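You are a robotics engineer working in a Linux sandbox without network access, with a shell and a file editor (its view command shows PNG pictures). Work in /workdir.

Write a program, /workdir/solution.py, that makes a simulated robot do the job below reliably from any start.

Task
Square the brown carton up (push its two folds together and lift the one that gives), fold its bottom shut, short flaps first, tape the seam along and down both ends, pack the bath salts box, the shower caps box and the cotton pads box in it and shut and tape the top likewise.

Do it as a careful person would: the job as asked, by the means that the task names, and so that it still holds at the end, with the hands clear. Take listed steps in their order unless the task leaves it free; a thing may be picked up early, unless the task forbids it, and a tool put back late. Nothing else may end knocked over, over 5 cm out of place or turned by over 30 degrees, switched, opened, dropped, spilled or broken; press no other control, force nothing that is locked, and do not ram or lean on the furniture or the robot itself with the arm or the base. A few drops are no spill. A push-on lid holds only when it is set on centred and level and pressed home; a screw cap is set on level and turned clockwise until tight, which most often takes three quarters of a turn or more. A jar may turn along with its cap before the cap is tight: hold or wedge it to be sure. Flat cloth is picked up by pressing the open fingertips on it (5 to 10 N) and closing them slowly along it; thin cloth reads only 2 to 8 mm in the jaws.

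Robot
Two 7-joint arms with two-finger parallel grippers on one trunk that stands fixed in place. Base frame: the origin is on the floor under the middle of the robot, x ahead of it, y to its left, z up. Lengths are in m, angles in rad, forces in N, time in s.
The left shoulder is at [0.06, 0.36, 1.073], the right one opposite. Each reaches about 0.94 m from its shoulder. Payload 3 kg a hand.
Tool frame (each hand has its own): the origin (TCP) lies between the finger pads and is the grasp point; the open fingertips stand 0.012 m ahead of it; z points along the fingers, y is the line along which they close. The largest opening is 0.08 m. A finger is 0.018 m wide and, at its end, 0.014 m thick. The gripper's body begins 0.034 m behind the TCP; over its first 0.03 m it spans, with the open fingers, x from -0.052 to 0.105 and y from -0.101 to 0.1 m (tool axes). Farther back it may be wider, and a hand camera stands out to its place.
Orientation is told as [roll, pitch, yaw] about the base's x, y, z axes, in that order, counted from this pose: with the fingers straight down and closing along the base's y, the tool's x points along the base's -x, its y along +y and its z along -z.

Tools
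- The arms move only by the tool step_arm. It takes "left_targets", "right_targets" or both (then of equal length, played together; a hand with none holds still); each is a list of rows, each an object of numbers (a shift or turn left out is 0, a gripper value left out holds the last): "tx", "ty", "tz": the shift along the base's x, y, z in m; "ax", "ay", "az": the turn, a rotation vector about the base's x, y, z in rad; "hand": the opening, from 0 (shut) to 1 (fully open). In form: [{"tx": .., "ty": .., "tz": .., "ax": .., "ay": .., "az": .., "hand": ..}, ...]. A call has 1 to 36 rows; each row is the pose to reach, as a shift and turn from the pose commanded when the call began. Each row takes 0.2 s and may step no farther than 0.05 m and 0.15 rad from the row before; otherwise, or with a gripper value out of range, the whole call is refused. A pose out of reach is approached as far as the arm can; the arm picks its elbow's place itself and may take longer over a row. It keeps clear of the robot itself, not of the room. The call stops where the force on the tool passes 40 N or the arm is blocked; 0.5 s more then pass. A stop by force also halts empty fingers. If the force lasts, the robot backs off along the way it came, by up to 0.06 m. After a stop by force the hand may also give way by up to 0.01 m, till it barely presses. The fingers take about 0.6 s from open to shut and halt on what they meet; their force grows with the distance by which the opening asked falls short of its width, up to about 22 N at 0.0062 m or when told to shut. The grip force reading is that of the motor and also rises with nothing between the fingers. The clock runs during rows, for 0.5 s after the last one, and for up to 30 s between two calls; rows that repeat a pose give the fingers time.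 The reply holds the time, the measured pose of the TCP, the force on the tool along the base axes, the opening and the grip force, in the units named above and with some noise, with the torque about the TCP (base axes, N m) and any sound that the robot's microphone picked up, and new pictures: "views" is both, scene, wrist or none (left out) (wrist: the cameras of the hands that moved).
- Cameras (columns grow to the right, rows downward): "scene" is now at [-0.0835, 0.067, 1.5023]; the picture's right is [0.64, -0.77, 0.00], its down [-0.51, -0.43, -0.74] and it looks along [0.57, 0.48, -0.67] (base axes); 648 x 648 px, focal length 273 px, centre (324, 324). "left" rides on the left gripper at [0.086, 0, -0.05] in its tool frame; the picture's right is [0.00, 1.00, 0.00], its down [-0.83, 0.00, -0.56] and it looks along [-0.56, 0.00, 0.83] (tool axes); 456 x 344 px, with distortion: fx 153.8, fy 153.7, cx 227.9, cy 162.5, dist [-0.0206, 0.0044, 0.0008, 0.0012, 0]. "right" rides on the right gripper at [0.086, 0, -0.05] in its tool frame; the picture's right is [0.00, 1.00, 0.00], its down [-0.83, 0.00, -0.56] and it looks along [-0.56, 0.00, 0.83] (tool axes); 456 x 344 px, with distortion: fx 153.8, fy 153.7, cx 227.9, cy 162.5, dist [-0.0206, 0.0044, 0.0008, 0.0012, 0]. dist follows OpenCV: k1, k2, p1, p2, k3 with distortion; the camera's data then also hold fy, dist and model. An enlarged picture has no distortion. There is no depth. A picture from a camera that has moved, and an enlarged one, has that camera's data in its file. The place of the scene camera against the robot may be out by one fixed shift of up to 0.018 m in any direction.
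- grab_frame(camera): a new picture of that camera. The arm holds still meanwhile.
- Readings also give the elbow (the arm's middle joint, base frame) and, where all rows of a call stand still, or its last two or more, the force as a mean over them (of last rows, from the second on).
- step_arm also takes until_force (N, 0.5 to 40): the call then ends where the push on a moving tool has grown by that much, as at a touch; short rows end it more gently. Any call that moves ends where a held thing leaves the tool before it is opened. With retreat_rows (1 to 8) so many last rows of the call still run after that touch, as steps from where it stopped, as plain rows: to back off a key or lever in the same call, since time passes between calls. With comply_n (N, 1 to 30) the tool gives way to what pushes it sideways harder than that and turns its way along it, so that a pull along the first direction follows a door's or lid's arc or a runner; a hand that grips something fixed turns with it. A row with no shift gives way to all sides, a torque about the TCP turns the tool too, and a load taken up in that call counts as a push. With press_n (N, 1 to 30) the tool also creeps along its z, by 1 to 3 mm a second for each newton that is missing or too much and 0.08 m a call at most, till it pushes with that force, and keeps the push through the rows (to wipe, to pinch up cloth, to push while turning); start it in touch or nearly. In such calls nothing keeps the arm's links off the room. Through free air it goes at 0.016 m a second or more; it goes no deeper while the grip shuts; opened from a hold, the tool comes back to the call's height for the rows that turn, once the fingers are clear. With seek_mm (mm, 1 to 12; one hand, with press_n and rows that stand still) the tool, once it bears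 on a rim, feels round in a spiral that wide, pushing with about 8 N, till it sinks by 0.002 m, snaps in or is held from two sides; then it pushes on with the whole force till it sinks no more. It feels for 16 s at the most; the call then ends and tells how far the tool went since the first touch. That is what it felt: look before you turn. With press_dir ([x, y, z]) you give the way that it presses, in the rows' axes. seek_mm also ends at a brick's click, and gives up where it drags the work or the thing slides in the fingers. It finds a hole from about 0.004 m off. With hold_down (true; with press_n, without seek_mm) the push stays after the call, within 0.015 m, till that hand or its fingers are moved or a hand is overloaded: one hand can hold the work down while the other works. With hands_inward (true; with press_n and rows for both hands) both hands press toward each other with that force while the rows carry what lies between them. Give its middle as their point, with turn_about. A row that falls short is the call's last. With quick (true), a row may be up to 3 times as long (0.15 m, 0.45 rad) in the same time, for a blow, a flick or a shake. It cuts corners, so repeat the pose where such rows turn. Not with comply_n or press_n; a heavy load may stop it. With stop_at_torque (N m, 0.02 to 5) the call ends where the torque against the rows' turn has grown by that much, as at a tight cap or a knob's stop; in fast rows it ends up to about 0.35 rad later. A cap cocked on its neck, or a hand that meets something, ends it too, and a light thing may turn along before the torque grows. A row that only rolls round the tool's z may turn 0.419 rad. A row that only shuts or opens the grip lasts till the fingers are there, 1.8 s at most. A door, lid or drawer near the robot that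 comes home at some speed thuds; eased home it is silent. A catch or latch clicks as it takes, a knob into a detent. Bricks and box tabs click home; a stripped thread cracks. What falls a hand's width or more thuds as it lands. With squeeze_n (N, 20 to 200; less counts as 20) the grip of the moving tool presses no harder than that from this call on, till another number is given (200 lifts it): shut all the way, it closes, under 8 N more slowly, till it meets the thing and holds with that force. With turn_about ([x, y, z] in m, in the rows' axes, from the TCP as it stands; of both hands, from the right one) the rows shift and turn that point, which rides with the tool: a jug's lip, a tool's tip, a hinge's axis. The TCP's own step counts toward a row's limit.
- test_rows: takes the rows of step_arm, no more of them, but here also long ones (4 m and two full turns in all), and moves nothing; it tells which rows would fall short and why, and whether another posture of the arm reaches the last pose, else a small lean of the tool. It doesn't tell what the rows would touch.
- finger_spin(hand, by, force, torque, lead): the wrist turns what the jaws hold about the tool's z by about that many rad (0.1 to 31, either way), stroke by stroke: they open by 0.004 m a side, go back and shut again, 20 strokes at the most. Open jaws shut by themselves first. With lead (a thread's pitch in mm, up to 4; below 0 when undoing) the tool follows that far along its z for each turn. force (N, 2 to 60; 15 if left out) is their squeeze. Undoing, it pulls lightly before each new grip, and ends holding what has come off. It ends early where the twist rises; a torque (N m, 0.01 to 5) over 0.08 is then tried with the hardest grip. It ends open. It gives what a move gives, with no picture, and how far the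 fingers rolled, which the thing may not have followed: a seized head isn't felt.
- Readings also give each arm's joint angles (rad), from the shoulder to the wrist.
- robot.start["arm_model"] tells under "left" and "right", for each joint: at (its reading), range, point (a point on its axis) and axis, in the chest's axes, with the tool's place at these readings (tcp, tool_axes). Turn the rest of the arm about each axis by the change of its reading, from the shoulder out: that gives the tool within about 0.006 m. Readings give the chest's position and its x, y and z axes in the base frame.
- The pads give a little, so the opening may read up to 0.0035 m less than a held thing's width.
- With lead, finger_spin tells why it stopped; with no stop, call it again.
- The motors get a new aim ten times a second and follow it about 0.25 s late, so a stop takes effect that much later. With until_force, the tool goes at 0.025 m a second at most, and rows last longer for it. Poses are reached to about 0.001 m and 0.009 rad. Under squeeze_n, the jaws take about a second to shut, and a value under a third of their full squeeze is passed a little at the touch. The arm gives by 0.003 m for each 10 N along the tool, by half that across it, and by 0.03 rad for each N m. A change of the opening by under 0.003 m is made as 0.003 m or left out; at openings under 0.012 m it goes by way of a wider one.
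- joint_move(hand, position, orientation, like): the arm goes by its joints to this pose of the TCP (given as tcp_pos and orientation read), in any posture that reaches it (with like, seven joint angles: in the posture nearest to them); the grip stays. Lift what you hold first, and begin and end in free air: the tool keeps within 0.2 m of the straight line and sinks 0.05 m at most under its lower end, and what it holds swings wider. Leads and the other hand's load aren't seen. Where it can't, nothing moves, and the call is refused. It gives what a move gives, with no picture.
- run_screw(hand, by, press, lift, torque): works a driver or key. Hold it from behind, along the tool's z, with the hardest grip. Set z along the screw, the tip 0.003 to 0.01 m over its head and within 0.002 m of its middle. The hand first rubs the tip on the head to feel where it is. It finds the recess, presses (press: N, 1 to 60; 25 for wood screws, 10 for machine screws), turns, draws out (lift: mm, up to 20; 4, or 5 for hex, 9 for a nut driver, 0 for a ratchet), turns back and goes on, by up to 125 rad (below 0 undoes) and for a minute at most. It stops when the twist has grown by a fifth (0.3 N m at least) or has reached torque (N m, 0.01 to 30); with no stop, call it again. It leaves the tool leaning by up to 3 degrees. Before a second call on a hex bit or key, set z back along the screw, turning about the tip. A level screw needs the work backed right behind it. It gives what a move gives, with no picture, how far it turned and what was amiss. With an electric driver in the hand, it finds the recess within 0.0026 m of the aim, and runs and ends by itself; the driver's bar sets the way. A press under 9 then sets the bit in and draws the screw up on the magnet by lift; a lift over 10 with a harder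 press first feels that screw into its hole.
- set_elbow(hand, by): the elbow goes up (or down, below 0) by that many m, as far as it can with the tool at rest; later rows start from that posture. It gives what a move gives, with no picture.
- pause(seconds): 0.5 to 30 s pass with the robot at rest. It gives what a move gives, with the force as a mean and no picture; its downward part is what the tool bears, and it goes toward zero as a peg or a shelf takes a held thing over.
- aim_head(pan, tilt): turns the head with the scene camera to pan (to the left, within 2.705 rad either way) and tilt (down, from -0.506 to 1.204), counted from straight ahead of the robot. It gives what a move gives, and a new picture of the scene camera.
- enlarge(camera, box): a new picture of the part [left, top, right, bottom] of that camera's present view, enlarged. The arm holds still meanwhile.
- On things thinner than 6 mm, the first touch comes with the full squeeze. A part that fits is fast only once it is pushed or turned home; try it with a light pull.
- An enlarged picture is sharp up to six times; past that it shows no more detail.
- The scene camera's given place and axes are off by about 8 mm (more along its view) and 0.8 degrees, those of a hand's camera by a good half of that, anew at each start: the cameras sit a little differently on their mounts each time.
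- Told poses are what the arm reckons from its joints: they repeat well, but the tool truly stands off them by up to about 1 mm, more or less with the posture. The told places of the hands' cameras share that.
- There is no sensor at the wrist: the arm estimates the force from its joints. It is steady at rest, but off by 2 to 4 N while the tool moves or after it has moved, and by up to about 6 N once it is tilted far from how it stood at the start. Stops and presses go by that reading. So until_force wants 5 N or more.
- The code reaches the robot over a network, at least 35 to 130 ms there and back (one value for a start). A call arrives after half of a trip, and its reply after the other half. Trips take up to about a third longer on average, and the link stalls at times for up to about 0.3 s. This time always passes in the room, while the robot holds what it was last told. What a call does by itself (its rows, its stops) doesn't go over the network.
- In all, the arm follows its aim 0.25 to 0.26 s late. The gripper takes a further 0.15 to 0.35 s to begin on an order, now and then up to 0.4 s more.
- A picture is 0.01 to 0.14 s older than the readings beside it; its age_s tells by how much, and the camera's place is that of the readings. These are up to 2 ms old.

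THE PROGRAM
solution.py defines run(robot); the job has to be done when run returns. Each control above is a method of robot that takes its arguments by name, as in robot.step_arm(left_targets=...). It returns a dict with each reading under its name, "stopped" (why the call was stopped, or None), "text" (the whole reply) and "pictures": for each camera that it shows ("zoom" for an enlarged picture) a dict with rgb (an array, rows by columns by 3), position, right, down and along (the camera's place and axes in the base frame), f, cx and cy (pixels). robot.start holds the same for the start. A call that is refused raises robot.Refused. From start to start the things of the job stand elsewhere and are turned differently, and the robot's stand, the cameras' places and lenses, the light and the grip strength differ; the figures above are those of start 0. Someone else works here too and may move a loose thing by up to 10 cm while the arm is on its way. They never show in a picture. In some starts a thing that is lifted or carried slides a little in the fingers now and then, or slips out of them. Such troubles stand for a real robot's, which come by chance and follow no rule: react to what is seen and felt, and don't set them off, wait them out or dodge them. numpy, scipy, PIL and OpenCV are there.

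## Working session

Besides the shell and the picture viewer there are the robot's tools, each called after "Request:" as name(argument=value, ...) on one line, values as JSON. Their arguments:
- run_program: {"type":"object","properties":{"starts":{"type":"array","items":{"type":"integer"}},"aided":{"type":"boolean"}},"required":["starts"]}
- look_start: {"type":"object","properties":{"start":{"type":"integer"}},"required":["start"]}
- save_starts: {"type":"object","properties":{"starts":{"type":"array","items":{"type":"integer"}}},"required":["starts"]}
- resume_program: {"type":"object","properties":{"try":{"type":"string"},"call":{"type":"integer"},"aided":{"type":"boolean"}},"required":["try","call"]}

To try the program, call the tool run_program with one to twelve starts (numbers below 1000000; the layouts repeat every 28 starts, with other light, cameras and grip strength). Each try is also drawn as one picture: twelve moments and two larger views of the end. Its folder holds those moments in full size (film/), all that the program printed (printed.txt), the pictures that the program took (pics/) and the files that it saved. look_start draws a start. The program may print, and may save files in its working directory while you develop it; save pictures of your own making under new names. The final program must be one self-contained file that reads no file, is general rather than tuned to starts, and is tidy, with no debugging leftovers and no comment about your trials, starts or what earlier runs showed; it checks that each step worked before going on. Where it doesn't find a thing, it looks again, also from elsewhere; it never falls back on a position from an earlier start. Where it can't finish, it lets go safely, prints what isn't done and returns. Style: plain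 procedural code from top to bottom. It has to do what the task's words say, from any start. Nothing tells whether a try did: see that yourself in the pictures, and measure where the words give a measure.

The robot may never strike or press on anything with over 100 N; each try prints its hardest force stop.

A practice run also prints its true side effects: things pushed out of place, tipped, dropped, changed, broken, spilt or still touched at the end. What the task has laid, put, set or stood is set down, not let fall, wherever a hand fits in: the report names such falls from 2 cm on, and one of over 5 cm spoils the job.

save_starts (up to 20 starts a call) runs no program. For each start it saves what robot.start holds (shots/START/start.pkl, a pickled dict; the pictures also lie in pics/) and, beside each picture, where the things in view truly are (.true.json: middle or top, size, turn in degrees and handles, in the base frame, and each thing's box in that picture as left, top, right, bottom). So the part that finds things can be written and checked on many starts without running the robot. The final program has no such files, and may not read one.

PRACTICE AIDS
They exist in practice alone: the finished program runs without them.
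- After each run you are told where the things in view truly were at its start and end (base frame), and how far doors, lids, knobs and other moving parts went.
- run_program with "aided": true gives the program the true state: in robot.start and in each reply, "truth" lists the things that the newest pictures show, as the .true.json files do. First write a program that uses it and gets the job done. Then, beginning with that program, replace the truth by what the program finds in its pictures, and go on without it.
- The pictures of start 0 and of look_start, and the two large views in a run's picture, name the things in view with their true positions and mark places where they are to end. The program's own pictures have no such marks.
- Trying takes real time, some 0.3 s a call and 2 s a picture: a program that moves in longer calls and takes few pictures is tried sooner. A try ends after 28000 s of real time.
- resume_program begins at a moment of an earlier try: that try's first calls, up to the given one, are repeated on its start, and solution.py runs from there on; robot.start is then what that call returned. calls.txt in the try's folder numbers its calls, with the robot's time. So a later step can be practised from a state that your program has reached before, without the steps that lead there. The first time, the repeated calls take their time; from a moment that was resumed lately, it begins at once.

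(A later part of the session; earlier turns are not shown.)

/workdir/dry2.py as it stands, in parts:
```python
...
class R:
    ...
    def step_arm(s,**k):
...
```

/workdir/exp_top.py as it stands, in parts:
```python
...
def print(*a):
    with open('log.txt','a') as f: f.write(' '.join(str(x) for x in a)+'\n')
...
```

```bash
cd /workdir && cat src/d_carton.py; cat src/c_front.py
```

```text
# ---------------------------------------------------------------- setting the carton up

def at_fixed_fold(angle, push):
    """The left hand on the table against the fold that stays down; it leans away as the wall rises."""
    lean = np.interp(angle, (30, 84), (0, 35))
    height = 0.0025 + 2 * FINGER * sin(lean)
    wall = max(0.0, height - CARD - CARD * cos(angle)) * cos(angle) / sin(angle) - CARD * sin(angle)
    return job.carton @ tips(wall + push - LONG / 2, 0, height, 0, lean) @ shift(FINGER)


def at_rising_fold(angle, push, press=0.0):
    """The open right hand with one fingertip's edge in the fold that gives and the other on the top panel."""
    fold = shift(LONG / 2 + SHORT * cos(angle) - push, 0, CARD + SHORT * sin(angle) - press)
    return job.carton @ fold @ turn(Y, np.interp(angle, (20, 60), (9, 3))) @ tips(-JAWS / 2, 0, 0, 90)


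def open_blank(flat):
    """Push the two folds together, lift the one that gives and fold it well past square."""
    def hands(angle, push, press=0.0):
        return at_fixed_fold(angle, push), at_rising_fold(angle, push, press)

    def squeeze():
        return (force("right") - force("left")) @ job.carton[:3, 0] / 2

    move_both([[raised(pose, height) for pose in hands(flat, -0.012)] for height in (0.15, 0.06)], jaws=1)
    set_jaws("left", 0.4)
    if move_both([hands(flat, -0.012)], step=0.005, until_force=8):
        return False
    take_bearings(SIDE)
    move_both([hands(flat, -0.012), hands(flat, 0.014)], step=0.004)
    if squeeze() < 12:
        return False
    lifting = [hands(angle, push) for angle, push
               in ((flat, 0.014), (7, 0.013), (12, 0.011), (20, 0.007), (30, 0.004), (40, 0.003))]
    move_both(lifting, step=0.006)
    if squeeze() > 14:                      # it has risen as one stiff board
        move_both([*lifting[::-1], hands(flat, -0.012)], step=0.008)
        return False
    move_both([hands(angle, 0.003, press) for angle, press in ((50, 0.001), (60, 0.002), (72, 0.003), (84, 0.011))],
              step=0.008)
    # From here on the right hand presses the carton on the table, and the left makes way for the wall.
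    move(at_fixed_fold(84, -0.015), at_rising_fold(96, 0.001, 0.011), step=0.008)
    move([raised(at_fixed_fold(84, -out), up) for out, up in ((0.025, 0.05), (0.07, 0.1), (0.2, 0.2))])
    past_square = [at_rising_fold(angle, 0, press) for angle, press in np.linspace((103, 0.008), (131, 0.002), 5)]
    back = [at_rising_fold(angle, 0, -lift) for angle, lift in ((115, 0.002), (100, 0.006), (80, 0.03))]
    move(right=past_square, step=0.008)
    call("pause", seconds=10)
    move(right=back, step=0.015)
    return True


def square_up():
    """Open the carton so far that it springs back to square."""
    for flat in (2.1, 1.7, 2.6, 2.1):
        opened = open_blank(flat)
        stand_aside()
        if not opened:
            centre_blank()
            continue
        job.carton, (job.opened,) = find_tube(job.carton, 85)
        if abs(job.opened - 90) < 12:
            return
    raise Trouble("the carton does not stay square")


def clamp(middle, half, roll, droop=0):
    """Both hands pointing at each other, their fingertips `half` to either side of a pose."""
    return [middle @ shift(y=side * half) @ turn(Y, roll) @ tips(0, 0, 0, 90 * side, droop - 90) for side in (1, -1)]


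def stand_up():
    """Take the carton between both hands and tip it onto its open top flaps."""
    above_middle, half = 0.042, LONG / 2 - 0.003
    height = SHORT / 2 + CARD + above_middle
    start = job.carton @ level(height * cos(job.opened), 0, height, 90)
    end = job.spot @ shift(above_middle, 0, BLANK[1] / 2)
    move_both([clamp(raised(start, 0.12), 0.2, -90), clamp(raised(start, 0.06), 0.135, -90)], jaws=0.35)
    move_both([clamp(start, 0.125, -90)], step=0.02)
    move_both([clamp(start, half, -90)], step=0.006)
    way = []
    for angle in range(0, 91, 15):
        middle = between(start, end, angle / 90)
        middle[2, 3] = job.table + 0.015 + height * cos(angle) + BLANK[1] / 2 * sin(angle)
        way.append(clamp(middle, half, angle - 90))
    move_both(way, step=0.02, swing=0.1)
    move_both([clamp(end, half, 0)], step=0.005, until_force=8)
    move_both([clamp(end, 0.125, 0), clamp(raised(end, 0.04), 0.2, 0)], step=0.02)
    stand_aside()
    job.carton = find_carton(crosswise(), "bottom")[0]


# ---------------------------------------------------------------- folding flaps

def turning_hand():
    return nearer_hand(job.spot[:3, 3])


def crosswise():
    """The carton's pose with one end toward each hand."""
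    return job.spot @ turn(Z, -90 * SIDE[turning_hand()])


def lengthwise():
    """The carton's pose with its seam running away, turned so that the taping arm reaches both ends."""
    def awkward(yaw):
        far, near = stretch("right", apply(job.spot @ turn(Z, yaw), [(0.16, -0.21, 0), (-0.29, -0.21, 0)]))
        return max(0, far - 0.765) + max(0, 0.29 - near), abs(yaw)

    return job.spot @ turn(Z, min(range(-25, 26), key=awkward))


def swivel(end, goal):
    """Take an upright long flap and slide the carton round by it."""
    hand = turning_hand()
    grasp = tips(0, -SIDE[hand] * (SHORT + CARD) / 2, RIM[end] + 0.043)
    move_one(hand, [raised(job.carton @ grasp, height) for height in (0.1, 0.04)], jaws=0.6)
    if move_one(hand, job.carton @ grasp, step=0.005, until_force=8):
        raise Trouble("the long flap does not stand upright")
    set_jaws(hand, 0, squeeze_n=200)
    if opening(hand) < CARD / 2:
        raise Trouble("the long flap is not between the fingers")
    move_one(hand, [between(job.carton, goal, part) @ grasp for part in np.linspace(0, 1, 7)], swing=0.1)
    set_jaws(hand, 0.5)
    move_one(hand, raised(goal @ grasp, 0.08))
    stand_aside([hand])


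def fold_short_flaps(end):
    """Fold both short flaps in at once, past flat, and hold them until their creases have set."""
    if abs(wrap(heading(job.carton) - heading(crosswise()))) > 20:
        swivel(end, crosswise())
        job.carton = find_carton(crosswise(), end)[0]
    side = SIDE[turning_hand()]
    hinges = job.carton @ level(0, 0, RIM[end] - CARD, 90 * side)

    def hands(out, left, right):
        return hinges @ tips(0, out, left), hinges @ tips(0, -out, right)

    move_both([hands(0.22, 0.1, 0.1), hands(0.18, 0.05, 0.05)], jaws=1)
    way = [hands(out, z, z) for out, z in ((0.15, 0.05), (0.125, 0.045), (0.122, 0.02), (0.122, 0.002))]
    if end == "bottom":
        way += [hands(0.122, -0.036, -0.036), hands(0.128, -0.04, -0.04)]
    else:
        way += [hands(0.122, *(-0.016, -0.006)[::side])]    # the boxes leave less room
    move_both(way, step=0.01)
    call("pause", seconds=10)
    move_both([way[-2], hands(0.122, 0.1, 0.1)], step=0.02)
    stand_aside()
    job.carton, short, _ = find_carton(job.carton, end, short=70)
    return min(short) > 30


def at_long_flap(end, hand, angle, lean, radius=None):
    """A hand with its fingertips on the outside of its long flap, which leans inward by an angle."""
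    side = SIDE[hand]
    radius = radius or np.interp(angle, (30, 80), (0.045, 0.034))
    gap = CARD / 2 + FINGER * abs(cos(angle + lean))
    out = (SHORT + CARD) / 2 - radius * sin(angle) + gap * cos(angle)
    return job.carton @ tips(0, side * out, RIM[end] + radius * cos(angle) + gap * sin(angle), -90 * side, lean)


def outward(hand, pose, out, up):
    return shift(*job.carton[:3, 1] * SIDE[hand] * out) @ raised(pose, up)


def reach_long_flaps(end, hands, angle, lean):
    ready = {hand: at_long_flap(end, hand, angle, lean) for hand in hands}
    move(**{hand: [outward(hand, pose, 0.05, 0.07), pose] for hand, pose in ready.items()}, jaws=1)


def push_long_flaps(end, hands, leans):
    """Push long flaps down flat. Tells whether they went there without jamming on the short ones."""
    def ways(angles):
        return {hand: [at_long_flap(end, hand, angle, np.interp(angle, (0, 55), leans)) for angle in angles]
                for hand in hands}

    if move(**ways(range(8, 53, 11)), step=0.005, until_force=25):
        return False
    move(**ways(range(63, 97, 11)), step=0.006)
    return True


def fold_long_flaps(end):
    """Fold the long flaps over the short ones. At the top these spring up, so a hand holds them down."""
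    swivel(end, lengthwise())
    job.carton = find_carton(lengthwise(), end, short=70)[0]
    if end == "bottom":
        reach_long_flaps(end, SIDE, -20, 15)
        flat = push_long_flaps(end, SIDE, (15, 30))
    else:
        over, on = (job.carton @ tips(x, 0.035, RIM[end] + z, -90) for x, z in ((0.006, 0.051), (-0.002, -0.012)))
        reach_long_flaps(end, ["right"], -25, 20)
        move([raised(over, 0.07), over], jaws=1)
        move(on, step=0.01)
        flat = push_long_flaps(end, ["right"], (20, 45))
        move(raised(on, 0.11))
        reach_long_flaps(end, ["left"], -25, 20)
        flat = flat and push_long_flaps(end, ["left"], (20, 45))
    if flat:
        call("pause", seconds=6)
    move(**{hand: outward(hand, job.aim[hand], 0.06, 0.1) for hand in SIDE}, step=0.02)
    stand_aside()
    job.carton, _, long = find_carton(job.carton, end, short=80, long=50 if flat else 10)
    return flat and min(long) > 25


def shut(end):
    """Fold the upper end shut, short flaps first."""
    for _ in range(3):
        if fold_short_flaps(end) and fold_long_flaps(end):
            return
    raise Trouble("the flaps do not stay folded")


# ---------------------------------------------------------------- getting ready

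def find_mark(picture, hand_pose, window):
    """Where a hand camera's black housing shows, within a window of where it should."""
    corners = apply(hand_pose @ shift(*MARK) @ turn(Y, MARK_TILT), CUBE * MARK_SIZE)
    mask = silhouette(picture, [corners])
    left, top, width, height = cv2.boundingRect(mask)
    pattern = np.float32(np.pad(mask[top:top + height, left:left + width], 8))
    pattern = cv2.GaussianBlur(pattern, (0, 0), 2.5) - pattern
    shade = np.pad(np.log(np.float32(picture["rgb"].max(2)) + 8), window + 8, mode="edge")
    shade = shade[top:top + height + 2 * window + 16, left:left + width + 2 * window + 16]
    corner = cv2.minMaxLoc(cv2.matchTemplate(shade, pattern, cv2.TM_CCORR))[3]
    return project(picture, apply(hand_pose, MARK)) + corner - window


def calibrate_camera():
    """Show the scene camera both hands in several places and work out how it truly sits."""
    job.overview["scene"] = call("aim_head", pan=0.0, tilt=0.8)["pictures"]["scene"]
    views = []
    for x, y, z, roll in ((0.48, 0.22, 1.12, 0), (0.62, 0.25, 0.98, 45), (0.5, 0.22, 0.88, 30),
                          (0.68, 0.22, 0.87, 0), (0.68, 0.42, 0.87, 0), (0.48, 0.42, 0.87, 0)):
        pair = [shift(x, y * side, z) @ turn(X, -roll * side) @ turn(Z, 60 * side) @ DOWN for side in (1, -1)]
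        move_both([pair] * 3, jaws=1)
        for hand in SIDE:
            views.append((look_at(apply(measured(hand), MARK), 0.0), measured(hand)))

    def misses(error):
        return (np.array([project(corrected(view, error), apply(pose, MARK)) for view, pose in views]) - marks).ravel()

    error = np.zeros(6)
    for window in (120, 30, 10):
        marks = [find_mark(corrected(view, error), pose, window) for view, pose in views]
        error = least_squares(misses, error, loss="soft_l1", x_scale=0.001).x
    if np.median(np.abs(misses(error))) > 2:
        raise Trouble("the scene camera does not show the hands clearly")
    job.camera_error = error


def nearer_hand(point):
    return min(SIDE, key=lambda hand: stretch(hand, point))


def feel_table():
    """Touch the middle of the flat carton to learn the table's height."""
    clear_view()
    map_table()
    blank = find_blank()
    for _ in range(3):
        point = blank[:3, 3]
        hand = nearer_hand(point)
        above = tips(*point)
        move_one(hand, [raised(above, 0.2), raised(above, 0.045)], jaws=0.3)
        if not move_one(hand, raised(above, -0.03), step=CREEP, until_force=6):
            raise Trouble("the table is not to be felt")
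        job.table = measured(hand)[2, 3] - TIP - BLANK[2]
        clear_view()
        blank = find_blank(blank)
        if np.linalg.norm(blank[:2, 3] - point[:2]) < 0.06:
            map_table()
            match_hand_cameras()
            note_backdrop(blank)
            return
    raise Trouble("the carton does not lie still")


def parking_place(spot, taken, gap, wish=(-0.14, 0.4)):
    """The place for a box, clear of the work at a spot and of taken places, that is nearest to a wish; or None."""
    grid = table_grid()
    ahead, left, _ = np.moveaxis(apply(inverse(spot), grid), 2, 0)
    free = (left > 0.3) & (left < 0.6) & (job.inside > 0.04) & (stretch("left", grid) < REACH) & (grid[..., 0] > 0.45)
    for point in taken:
        free &= np.linalg.norm(grid - point, axis=2) > gap
    awkward = np.abs(ahead - wish[0]) + 0.5 * np.abs(left - wish[1])
    return grid[free][awkward[free].argmin()] if free.any() else None


def clearance(gun, spot):
    """How far the tape gun lies outside the room where the arms pass low when they work at a spot."""
    outline = np.vstack([HANDLE + CUBE * HANDLE_SIZE, disc(ROLL, ROLL_RADIUS)])
    return (np.abs(apply(inverse(spot) @ gun, outline)[:, :2]) - (0.11, 0.34)).max(1).min()


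def choose_spot():
    """Pick the work spot: as straight ahead as the table, the tape gun and room for the boxes allow."""
    def nearest_spot(bearing, room):
        distance = 0.63
        for offset in (0, LONG / 2, -LONG / 2):
            ahead, left, _ = apply(turn(Z, -bearing), table_grid()[job.inside > room - abs(offset) / 3]).T
            distance = max(distance, ahead[np.abs(left - offset) < 0.005].min(initial=1.0))
        return turn(Z, bearing) @ shift(distance, 0, job.table)

    def usable(spot, gap):
        if max(stretch("left", apply(spot, 0.041 * X)), stretch("right", spot[:3, 3])) > REACH + 0.015:
            return False
        places = []
        while len(places) < len(BOXES) and (place := parking_place(spot, places, gap)) is not None:
            places.append(place)
        return len(places) == len(BOXES)

    def awkward(spot):
        return clearance(job.gun, spot) < 0.01, abs(heading(spot)) + 400 * np.linalg.norm(spot[:2, 3])

    job.gun = find_gun()
    for gap, room in itertools.product((0.115, 0.105, 0.095), (0.09, 0.08, 0.07, 0.06, 0.05)):
        spots = [nearest_spot(bearing, room) for bearing in range(-17, 18)]
        if spots := [spot for spot in spots if usable(spot, gap)]:
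            job.spot = min(spots, key=awkward)
            return
    raise Trouble("there is no room on the table where both hands reach")


def drag(hand, on, way):
    """Lower a hand to a pose where it presses lightly on a thing, slide that along a way and lift off."""
    for _ in range(3):
        move_one(hand, raised(on, 0.04), jaws=0.2)
        if move_one(hand, raised(on, 0.008), step=0.008, until_force=8):
            break
        if not move_one(hand, [on, on], step=CREEP, until_force=30):
            move_one(hand, shift(*way[:2]) @ on, step=0.005, until_force=30)
            break
        on = rigid(on[:3, 3], (turn(Z, 8 * SIDE[hand]) @ on)[:3, :3])       # a fingertip's edge has caught
    move_one(hand, raised(job.aim[hand], 0.04), step=0.012)


def drag_clear(hand, top, goal):
    """Slide a thing that has come to lie by the carton to a point, the hand's flat back to the carton."""
    def pressing(lean):
        return raised(job.carton @ tips(*point, -yaw * SIDE[hand], lean) @ shift(-FINGER * np.sign(lean)), -0.003)

    def awkward(lean):
        wrist = apply(pressing(lean), -WRIST * Z)
        return max(REACH, *stretch(hand, [wrist, wrist + way])), abs(lean - 25 * sin(yaw))

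    way = (goal - top) * (1, 1, 0)
    point = apply(inverse(job.carton), top - 0.005 * way / np.linalg.norm(way))     # pressed farther ahead, it tips
    ahead, left = np.clip(point[:2], (-LONG / 2, -SHORT / 2), (LONG / 2, SHORT / 2)) - point[:2]
    yaw = min(165, abs(np.degrees(np.arctan2(left, ahead))))
    on = pressing(min(range(-10, 26), key=awkward))
    move_one(hand, raised(on, 0.2))
    drag(hand, on, way)
    stand_aside([hand])


def slide_box(name, way):
    """Slide a box that the left hand cannot grasp along a way."""
    top = job.boxes[name][:3, 3] + Z * BOXES[name][2]
    start = top - 0.008 * way / np.linalg.norm(way)
    hand = nearer_hand(start)
    out = away(hand, start)
    start -= out * max(0.0, stretch(hand, start) - FAR_REACH)
    lean = np.interp(stretch(hand, [start, start + way]).max(), (0.76, FAR_REACH), (30, 45), left=0)
    yaw = np.degrees(np.arctan2(out[1], out[0])) - 170 * SIDE[hand]     # the hand camera away from the table
    on = raised(tips(*start, yaw, -lean), FINGER * sin(lean) - 0.003)
    halfway = tips(*(start - out * max(0.0, stretch(hand, start) - 0.7))[:2], job.table + 0.22, yaw / 2)
    move_one(hand, halfway)
    drag(hand, on, way)
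    move_one(hand, halfway)
    stand_aside([hand])


def others(name):
    """Where the other boxes lie on the table."""
    return [box[:3, 3] for other, box in job.boxes.items() if other != name]


def hemmed_in(name):
    """Whether another box stands where the fingers have to go down."""
    def outline(pose, size):
        return cv2.minAreaRect(np.float32(1000 * apply(pose, block(size))[:, :2]))

    fingers = outline(job.boxes[name], (0.024, BOXES[name][1] + 0.05, 0))
    return any(cv2.rotatedRectangleIntersection(fingers, outline(box, BOXES[other]))[0]
               for other, box in job.boxes.items() if other != name)


def pick_box(name, depth, offset=0.0):
    """One go at a box with the left hand, the fingertips `depth` down its sides and `offset` from its middle.

    Tells whether the box is in the hand. If not, it has moved or has been slid to a better place.
    """
    _, width, height = BOXES[name]
    box, wide = job.boxes[name], (width + 0.018) / JAWS
    beyond = stretch("left", box[:3, 3]) - REACH
    if beyond > 0.01:
        slide_box(name, -(beyond + 0.02) * away("left", box[:3, 3]))
        return False
    grasp = level(*box[:3, 3], wrap(heading(box) + 30, 180) - 30) @ tips(-offset, 0, height - depth)
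    move(raised(grasp, 0.11), jaws=wide)
    moved = inverse(box) @ find_box(name, box)
    if np.linalg.norm(moved[:3, 3]) > 0.007 or abs(wrap(heading(moved), 180)) > 8:
        return False
    move([raised(grasp, 0.11), raised(grasp, 0.05)], step=0.03)
    if move(grasp, step=0.005, until_force=8):
        stand_aside(["left"])
        job.boxes[name] = box = find_box(name, box)
        if hemmed_in(name):
            slide_box(name, -0.06 * np.sign(box[:2, 0] @ from_shoulder("left", box[:3, 3])) * box[:3, 0])
        return False
    set_jaws("left", (width - 0.004) / JAWS, squeeze_n=20)          # shut any farther, the jaws crush a light box
    if not gripping("left") or abs(opening("left") - width) > 0.006:
        set_jaws("left", wide)
        return False
    move(raised(grasp, 0.02), step=0.01)
    return True


def park_box(name, place):
    """One go at setting a box down at a place on the table."""
    depth = 0.018
    with suppress(Slipped):
        if pick_box(name, depth):
            down = level(*place, heading(job.spot)) @ tips(0, 0, BOXES[name][2] - depth)
            move([raised(job.aim["left"], 0.05), raised(down, 0.07), raised(down, 0.016)], step=0.03)
            move(down, step=0.004, until_force=8)
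            set_jaws("left", (BOXES[name][1] + 0.018) / JAWS)
    stand_aside(["left"])


def make_room():
    """Move the boxes that lie in the way, close together or out of reach to the left of the spot."""
    def astray(name):
        box = job.boxes[name]
        return (apply(inverse(job.spot) @ box, block(BOXES[name]))[:, 1].min() < 0.262
                or stretch("left", box[:3, 3]) > REACH + 0.01
                or np.linalg.norm(others(name) - box[:3, 3], axis=1).min() < 0.09 or hemmed_in(name))

    job.boxes = dict.fromkeys(BOXES)
    for _ in range(16):
        job.boxes = {name: find_box(name, box) for name, box in job.boxes.items()}
        if not any(map(astray, BOXES)):
            return
        name = min(filter(astray, BOXES), key=lambda one: (hemmed_in(one), stretch("left", job.boxes[one][:3, 3])))
        places = [parking_place(job.spot, others(name), gap) for gap in (0.11, 0.1, 0.094)]
        if places[-1] is None:
            break
        park_box(name, next(place for place in places if place is not None))
        job.boxes[name] = None
    raise Trouble("the boxes are still in the way")


def centre_blank():
    """Press on the flat carton and slide it to the spot, the fold that gives to the right."""
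    goal = job.spot @ level(0, -SHORT / 2 - 0.015, 0, -90)
    blank = find_blank()
    for _ in range(8):
        yaw = wrap(heading(goal) - heading(blank))
        if np.linalg.norm(goal[:3, 3] - blank[:3, 3]) < 0.01 and abs(yaw) < 3:
            job.carton = blank @ shift(-SHORT / 2)
            return
        yaw = np.clip(yaw, -45, 45)
        start = level(*blank[:3, 3], heading(job.spot) - yaw / 2)
        presses = {"left": tips(0, 0.1, BLANK[2] - 0.007, -90), "right": tips(0, -0.1, BLANK[2] - 0.005, 90)}
        if any(stretch(hand, (start @ press)[:3, 3]) > REACH for hand, press in presses.items()):
            yaw, presses = 0, {nearer_hand(blank[:3, 3]): tips(0, 0, BLANK[2] - 0.005)}
        slid = level(*goal[:3, 3], heading(start))
        way = [slid @ turn(Z, yaw * part) for part in np.linspace(0, 1, 6)]
        for poses, step in (([raised(start, 0.15), raised(start, 0.02)], 0.04), ([start], 0.005), (way, 0.015),
                            ([raised(way[-1], 0.03)], 0.01)):
            move(**{hand: [pose @ press for pose in poses] for hand, press in presses.items()}, jaws=0.5, step=step)
        stand_aside()
        blank = find_blank(goal)
    raise Trouble("the flat carton does not slide to the work spot")
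```

Request:
resume_program(try="102_start118", call=168, aided=true)

```text
start 118: the program ran to its end; ended at 316 s after 2 calls; force stops 0; side effects: supply carton back bottom is still touched; tape gun is still touched; picture: runs/104_start118/film.png
truly, at the start (base frame, m): brown carton middle [0.694, 0.019, 0.739], turned -92.0 degrees; bath salts box middle [0.562, 0.199, 0.762], turned 38.0 degrees; brown carton inside top [0.651, 0.02, 0.81], turned -92.0 degrees; shower caps box middle [0.512, 0.308, 0.753], turned -162.0 degrees; cotton pads box middle [0.621, 0.327, 0.764], turned -157.0 degrees; brown carton back bottom flap middle [0.605, -0.119, 0.747], turned to 0.0 degrees (shut 90.0, open 0.0); brown carton back wall middle [0.689, -0.121, 0.747], turned to 178.0 degrees (shut 90.0, open 0.0); brown carton front bottom flap middle [0.61, 0.021, 0.739], turned to 0.0 degrees (shut 90.0, open 0.0); brown carton left bottom flap middle [0.615, 0.056, 0.745], turned to 0.0 degrees (shut 90.0, open 0.0); red tape gun middle [0.699, -0.334, 0.766], turned 11.0 degrees; brown carton back top flap middle [0.773, -0.124, 0.747], turned to 0.0 degrees (shut 90.0, open 0.0); brown carton left wall middle [0.695, 0.054, 0.745], turned to 2.0 degrees (shut 90.0, open 0.0)
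truly, at the end (base frame, m): brown carton middle [0.625, 0.003, 0.856], turned 1.0 degrees; bath salts box middle [0.449, 0.57, 0.762], turned 7.0 degrees; brown carton inside top [0.623, 0.075, 0.898], turned 1.0 degrees; shower caps box middle [0.449, 0.46, 0.753], turned -173.0 degrees; cotton pads box middle [0.504, 0.365, 0.764], turned -173.0 degrees; brown carton back bottom flap middle [0.629, 0.111, 0.904], turned to 90.4 degrees (shut 90.0, open 0.0); red tape gun middle [0.362, 0.069, 0.955], turned 2.0 degrees; brown carton back wall middle [0.628, 0.147, 0.856], turned to 92.8 degrees (shut 90.0, open 0.0); brown carton front bottom flap middle [0.624, 0.039, 0.904], turned to 90.4 degrees (shut 90.0, open 0.0); brown carton right wall middle [0.733, 0.078, 0.856], turned to 87.2 degrees (shut 90.0, open 0.0); brown carton left bottom flap middle [0.555, 0.072, 0.898], turned to 94.0 degrees (shut 90.0, open 0.0); brown carton back top flap middle [0.628, 0.146, 0.772], turned to 0.7 degrees (shut 90.0, open 0.0); brown carton left wall middle [0.52, 0.072, 0.856], turned to 87.2 degrees (shut 90.0, open 0.0); brown carton front top flap middle [0.625, 0.004, 0.772], turned to 1.5 degrees (shut 90.0, open 0.0); brown carton left top flap middle [0.52, 0.072, 0.776], turned to -0.0 degrees (shut 90.0, open 0.0); leaflet middle [0.913, 0.097, 0.87], turned -82.0 degrees
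truly, parts that move: brown carton back bottom flap turns from 90 (shut) to 0 (open) degrees: 0 at the start, 0 to 90.4 on the way, 90.4 at the end; brown carton back wall turns from 90 (shut) to 0 (open) degrees: 178 at the start, 46.8 to 178 on the way, 92.8 at the end; brown carton front bottom flap turns from 90 (shut) to 0 (open) degrees: 0 at the start, 0 to 90.5 on the way, 90.4 at the end; brown carton left bottom flap turns from 90 (shut) to 0 (open) degrees: 0 at the start, 0 to 155.5 on the way, 94 at the end; brown carton back top flap turns from 90 (shut) to 0 (open) degrees: 0 at the start, 0 to 1.2 on the way, 0.7 at the end; brown carton left wall turns from 90 (shut) to 0 (open) degrees: 2 at the start, 2 to 133.2 on the way, 87.2 at the end; brown carton left top flap turns from 90 (shut) to 0 (open) degrees: 0 at the start, 0 to 0 on the way, -0 at the end; brown carton front top flap turns from 90 (shut) to 0 (open) degrees: 0 at the start, -0.1 to 1.8 on the way, 1.5 at the end
STOP None
time_s: 315.6
left_tcp_pos: [0.6679, 0.1332, 0.9205]
left_orientation: [0.002, -0.79, -1.545]
left_force: [-1.4, 0.6, 12.6]
left_wrist_torque: [0.0, -0.07, 0.24]
left_opening: 0.048
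left_finger_force: 0.0
left_joint angles: [-2.272, -0.614, 2.367, 1.887, 1.412, 1.194, -2.197]
left_elbow: [0.2529, 0.221, 1.2971]
right_tcp_pos: [0.3332, 0.0726, 0.9403]
right_orientation: [1.574, 0.084, 0.026]
right_force: [2.7, -2.7, -0.9]
right_wrist_torque: [-0.22, 0.15, 0.42]
right_opening: 0.0218
right_finger_force: 33.3
right_joint angles: [0.344, 0.223, 0.365, 2.615, 2.206, 1.318, -1.283]
right_elbow: [0.1871, -0.283, 1.364]
right joints allow a turn about the tool's z of: [3.316, -2.269]
chest position: [-0.0002, -0.0001, 1.073]
chest axes: [[1.0, 0.0, 0.0003], [0.0, 1.0, 0.0], [-0.0003, 0.0, 1.0]]
head pan, tilt: [-0.002, 0.799]
{'name': 'brown carton', 'centre': [0.625, 0.003, 0.856], 'size': [0.21, 0.096, 0.004], 'yaw': 1.0, 'tilt': 90, 'foot_top_z': [0.808, 0.904]}
{'name': 'brown carton inside', 'top': [0.623, 0.075, 0.898], 'size': [0.198, 0.128], 'yaw': 1.0}
{'name': 'red tape gun', 'centre': [0.362, 0.069, 0.955], 'size': [0.307, 0.125, 0.058], 'yaw': 2.0, 'tilt': 90, 'foot_top_z': [0.88, 1.03], 'handles': [[0.267, 0.065, 0.946]]}
```

```bash
cd /workdir && cat > solution.py <<'E'
import numpy as np
def run(robot):
    def show(r,l):
        print(l,r['right_tcp_pos'],'F',r['right_force'],'T',r['right_wrist_torque'],'L',r['left_force'],r['left_wrist_torque'],[x for x in r['text'].split('\n') if x.startswith('heard')])
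        for t in r.get('truth',[]):
            if 'gun' in t['name'] or 'inside' in t['name'] or 'left wall' in t['name']: print('    ',t['name'],t.get('centre',t.get('top')),t['yaw'],t.get('tilt'))
    robot.enlarge(camera='scene',box=[200,200,400,400])
    robot.grab_frame(camera='right'); robot.grab_frame(camera='left')
    x=0
    for d in [.003,.003,.002,.002,.001,.002,.002,.003]:
        x+=d
        show(robot.step_arm(right_targets=[{'tx':d}]),round(x,3))
    robot.enlarge(camera='scene',box=[200,200,400,400])
    robot.grab_frame(camera='right'); robot.grab_frame(camera='left')
    for d in range(4):
        show(robot.step_arm(right_targets=[{'tz':-.003},{'tz':-.0065}]),'down')
E
```

```text
(no output)
```

Request:
resume_program(try="102_start118", call=168, aided=true)

```text
start 118: the program crashed; ended at 317 s after 4 calls; force stops 0; side effects: supply carton back bottom is still touched; tape gun is still touched; picture: runs/105_start118/film.png
truly, at the start (base frame, m): brown carton middle [0.694, 0.019, 0.739], turned -92.0 degrees; bath salts box middle [0.562, 0.199, 0.762], turned 38.0 degrees; brown carton inside top [0.651, 0.02, 0.81], turned -92.0 degrees; shower caps box middle [0.512, 0.308, 0.753], turned -162.0 degrees; cotton pads box middle [0.621, 0.327, 0.764], turned -157.0 degrees; brown carton back bottom flap middle [0.605, -0.119, 0.747], turned to 0.0 degrees (shut 90.0, open 0.0); brown carton back wall middle [0.689, -0.121, 0.747], turned to 178.0 degrees (shut 90.0, open 0.0); brown carton front bottom flap middle [0.61, 0.021, 0.739], turned to 0.0 degrees (shut 90.0, open 0.0); brown carton left bottom flap middle [0.615, 0.056, 0.745], turned to 0.0 degrees (shut 90.0, open 0.0); red tape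 gun middle [0.699, -0.334, 0.766], turned 11.0 degrees; brown carton back top flap middle [0.773, -0.124, 0.747], turned to 0.0 degrees (shut 90.0, open 0.0); brown carton left wall middle [0.695, 0.054, 0.745], turned to 2.0 degrees (shut 90.0, open 0.0)
truly, at the end (base frame, m): brown carton middle [0.625, 0.003, 0.856], turned 1.0 degrees; bath salts box middle [0.449, 0.57, 0.762], turned 7.0 degrees; brown carton inside top [0.623, 0.075, 0.898], turned 1.0 degrees; shower caps box middle [0.449, 0.46, 0.753], turned -173.0 degrees; cotton pads box middle [0.504, 0.365, 0.764], turned -173.0 degrees; brown carton back bottom flap middle [0.629, 0.111, 0.904], turned to 90.4 degrees (shut 90.0, open 0.0); red tape gun middle [0.365, 0.069, 0.955], turned 2.0 degrees; brown carton back wall middle [0.628, 0.147, 0.856], turned to 92.8 degrees (shut 90.0, open 0.0); brown carton front bottom flap middle [0.624, 0.039, 0.904], turned to 90.4 degrees (shut 90.0, open 0.0); brown carton right wall middle [0.733, 0.078, 0.856], turned to 87.2 degrees (shut 90.0, open 0.0); brown carton left bottom flap middle [0.555, 0.072, 0.898], turned to 94.0 degrees (shut 90.0, open 0.0); brown carton back top flap middle [0.628, 0.146, 0.772], turned to 0.7 degrees (shut 90.0, open 0.0); brown carton right top flap middle [0.733, 0.077, 0.776], turned to 0.0 degrees (shut 90.0, open 0.0); brown carton left wall middle [0.52, 0.072, 0.856], turned to 87.2 degrees (shut 90.0, open 0.0); brown carton left top flap middle [0.52, 0.072, 0.776], turned to -0.0 degrees (shut 90.0, open 0.0); leaflet middle [0.913, 0.097, 0.87], turned -82.0 degrees
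truly, parts that move: brown carton back bottom flap turns from 90 (shut) to 0 (open) degrees: 0 at the start, 0 to 90.4 on the way, 90.4 at the end; brown carton back wall turns from 90 (shut) to 0 (open) degrees: 178 at the start, 92.8 to 178 on the way, 92.8 at the end; brown carton front bottom flap turns from 90 (shut) to 0 (open) degrees: 0 at the start, 0 to 90.4 on the way, 90.4 at the end; brown carton left bottom flap turns from 90 (shut) to 0 (open) degrees: 0 at the start, 0 to 94 on the way, 94 at the end; brown carton back top flap turns from 90 (shut) to 0 (open) degrees: 0 at the start, 0 to 0.7 on the way, 0.7 at the end; brown carton left wall turns from 90 (shut) to 0 (open) degrees: 2 at the start, 2 to 87.2 on the way, 87.2 at the end; brown carton right top flap turns from 90 (shut) to 0 (open) degrees: 0 at the start, 0 to 0 on the way, 0 at the end; brown carton front top flap turns from 90 (shut) to 0 (open) degrees: 1.5 at the start, 1.5 to 1.5 on the way, 1.5 at the end
0.003 [0.3366, 0.0721, 0.9401] F [3.7, -3.0, -2.6] T [-0.14, 0.22, 0.56] L [-1.2, 0.5, 13.0] [0.01, -0.07, 0.22] []
     brown carton inside [0.623, 0.075, 0.898] 1.0 None
     red tape gun [0.365, 0.069, 0.955] 2.0 90
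Traceback (most recent call last):
  File "solution.py", line 12, in run
    show(robot.step_arm(right_targets=[{'tx':d}]),round(x,3))
    ~~~~^^^^^^^^^^^^^^^^^^^^^^^^^^^^^^^^^^^^^^^^^^^^^^^^^^^^^
  File "solution.py", line 6, in show
    if 'gun' in t['name'] or 'inside' in t['name'] or 'left wall' in t['name']: print('    ',t['name'],t.get('centre',t.get('top')),t['yaw'],t.get('tilt'))
                                                                                                                                    ~^^^^^^^
KeyError: 'yaw'
```

```bash
cd /workdir && sed -i "s/ or 'left wall' in t\['name'\]//" solution.py
```

```text
(no output)
```

Request:
resume_program(try="102_start118", call=168, aided=true)

```text
start 118: the program ran to its end; ended at 326 s after 18 calls; force stops 0; side effects: supply carton back bottom is still touched; tape gun is still touched; picture: runs/106_start118/film.png
truly, at the start (base frame, m): brown carton middle [0.694, 0.019, 0.739], turned -92.0 degrees; bath salts box middle [0.562, 0.199, 0.762], turned 38.0 degrees; brown carton inside top [0.651, 0.02, 0.81], turned -92.0 degrees; shower caps box middle [0.512, 0.308, 0.753], turned -162.0 degrees; cotton pads box middle [0.621, 0.327, 0.764], turned -157.0 degrees; brown carton back bottom flap middle [0.605, -0.119, 0.747], turned to 0.0 degrees (shut 90.0, open 0.0); brown carton back wall middle [0.689, -0.121, 0.747], turned to 178.0 degrees (shut 90.0, open 0.0); brown carton front bottom flap middle [0.61, 0.021, 0.739], turned to 0.0 degrees (shut 90.0, open 0.0); brown carton left bottom flap middle [0.615, 0.056, 0.745], turned to 0.0 degrees (shut 90.0, open 0.0); red tape gun middle [0.699, -0.334, 0.766], turned 11.0 degrees; brown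 carton back top flap middle [0.773, -0.124, 0.747], turned to 0.0 degrees (shut 90.0, open 0.0); brown carton left wall middle [0.695, 0.054, 0.745], turned to 2.0 degrees (shut 90.0, open 0.0)
truly, at the end (base frame, m): brown carton middle [0.646, -0.009, 0.856], turned 9.0 degrees; bath salts box middle [0.449, 0.57, 0.762], turned 7.0 degrees; brown carton inside top [0.635, 0.062, 0.898], turned 9.0 degrees; shower caps box middle [0.449, 0.46, 0.753], turned -173.0 degrees; cotton pads box middle [0.504, 0.365, 0.764], turned -173.0 degrees; brown carton back bottom flap middle [0.636, 0.098, 0.904], turned to 90.4 degrees (shut 90.0, open 0.0); red tape gun middle [0.378, 0.07, 0.929], turned 3.0 degrees; brown carton back wall middle [0.63, 0.134, 0.856], turned to 92.8 degrees (shut 90.0, open 0.0); brown carton front bottom flap middle [0.641, 0.026, 0.904], turned to 90.4 degrees (shut 90.0, open 0.0); brown carton right wall middle [0.744, 0.079, 0.856], turned to 87.2 degrees (shut 90.0, open 0.0); brown carton left bottom flap middle [0.568, 0.049, 0.898], turned to 93.9 degrees (shut 90.0, open 0.0); brown carton back top flap middle [0.63, 0.133, 0.772], turned to 0.8 degrees (shut 90.0, open 0.0); brown carton right top flap middle [0.744, 0.079, 0.776], turned to 0.0 degrees (shut 90.0, open 0.0); brown carton left wall middle [0.533, 0.046, 0.856], turned to 87.2 degrees (shut 90.0, open 0.0); brown carton left top flap middle [0.533, 0.046, 0.776], turned to -0.0 degrees (shut 90.0, open 0.0); leaflet middle [0.913, 0.097, 0.87], turned -82.0 degrees
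truly, parts that move: brown carton back bottom flap turns from 90 (shut) to 0 (open) degrees: 0 at the start, 0 to 90.4 on the way, 90.4 at the end; brown carton back wall turns from 90 (shut) to 0 (open) degrees: 178 at the start, 92.8 to 178 on the way, 92.8 at the end; brown carton front bottom flap turns from 90 (shut) to 0 (open) degrees: 0 at the start, 0 to 90.4 on the way, 90.4 at the end; brown carton left bottom flap turns from 90 (shut) to 0 (open) degrees: 0 at the start, 0 to 94 on the way, 93.9 at the end; brown carton back top flap turns from 90 (shut) to 0 (open) degrees: 0 at the start, 0 to 0.8 on the way, 0.8 at the end; brown carton left wall turns from 90 (shut) to 0 (open) degrees: 2 at the start, 2 to 87.2 on the way, 87.2 at the end; brown carton right top flap turns from 90 (shut) to 0 (open) degrees: 0 at the start, 0 to 0 on the way, 0 at the end; brown carton front top flap turns from 90 (shut) to 0 (open) degrees: 1.5 at the start, 1.5 to 1.5 on the way, 1.5 at the end
n carton inside [0.623, 0.075, 0.898] 1.0 None
     red tape gun [0.365, 0.069, 0.955] 2.0 90
0.006 [0.3394, 0.072, 0.94] F [1.8, -1.5, -1.5] T [-0.1, 0.07, 0.61] L [-1.1, 0.5, 13.5] [0.0, -0.06, 0.21] []
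     brown carton inside [0.623, 0.075, 0.898] 1.0 None
     red tape gun [0.368, 0.069, 0.955] 2.0 90
0.008 [0.3398, 0.0723, 0.9401] F [-1.5, -2.4, -2.0] T [0.03, 0.17, 0.56] L [-1.3, 0.6, 12.4] [0.01, -0.06, 0.23] []
     brown carton inside [0.623, 0.075, 0.898] 1.0 None
     red tape gun [0.369, 0.069, 0.955] 3.0 90
0.01 [0.3422, 0.0723, 0.9399] F [-0.8, -2.1, -2.4] T [-0.17, 0.16, 0.5] L [-1.2, 0.6, 12.9] [0.0, -0.06, 0.21] []
     brown carton inside [0.625, 0.072, 0.898] 3.0 None
     red tape gun [0.371, 0.069, 0.954] 2.0 90
0.011 [0.3426, 0.0722, 0.9399] F [-0.9, -2.3, -2.4] T [-0.18, 0.17, 0.47] L [-1.3, 0.8, 13.0] [0.0, -0.05, 0.22] []
     brown carton inside [0.626, 0.072, 0.898] 3.0 None
     red tape gun [0.372, 0.069, 0.954] 2.0 90
0.013 [0.3453, 0.0721, 0.9402] F [-1.2, -2.8, -2.7] T [-0.07, 0.17, 0.2] L [-1.1, 0.4, 13.0] [0.01, -0.04, 0.21] ['heard: rip']
     brown carton inside [0.628, 0.069, 0.898] 5.0 None
     red tape gun [0.374, 0.069, 0.955] 2.0 90
0.015 [0.3468, 0.0724, 0.9397] F [-2.1, -2.1, -2.4] T [-0.19, 0.3, 0.55] L [-1.2, 0.5, 13.2] [0.01, -0.04, 0.21] []
     brown carton inside [0.63, 0.066, 0.898] 6.0 None
     red tape gun [0.376, 0.069, 0.954] 3.0 90
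0.018 [0.3497, 0.0723, 0.9396] F [-3.7, -2.4, -2.4] T [-0.26, 0.31, 0.35] L [-1.3, 0.5, 13.2] [0.0, -0.04, 0.23] []
     brown carton inside [0.635, 0.062, 0.898] 9.0 None
     red tape gun [0.379, 0.069, 0.954] 3.0 90
down [0.3494, 0.0725, 0.9334] F [0.2, -4.1, -2.5] T [-0.01, 0.36, 0.76] L [-1.2, 0.6, 13.4] [-0.01, -0.03, 0.19] []
     brown carton inside [0.635, 0.062, 0.898] 9.0 None
     red tape gun [0.378, 0.07, 0.948] 3.0 90
down [0.3493, 0.0728, 0.927] F [-0.9, -2.3, -1.1] T [-0.03, 0.2, 0.57] L [-1.2, 0.5, 13.3] [0.0, -0.03, 0.21] []
     brown carton inside [0.635, 0.062, 0.898] 9.0 None
     red tape gun [0.378, 0.07, 0.942] 3.0 90
down [0.3492, 0.0728, 0.9203] F [-0.4, -3.0, -1.2] T [-0.19, 0.27, 0.6] L [-1.1, 0.5, 13.2] [0.02, -0.03, 0.21] []
     brown carton inside [0.635, 0.062, 0.898] 9.0 None
     red tape gun [0.378, 0.07, 0.935] 3.0 90
down [0.3496, 0.0731, 0.9143] F [-2.2, -4.3, -1.2] T [-0.07, 0.17, 0.39] L [-1.2, 0.8, 13.2] [-0.03, -0.05, 0.21] []
     brown carton inside [0.635, 0.062, 0.898] 9.0 None
     red tape gun [0.378, 0.07, 0.929] 3.0 90
```

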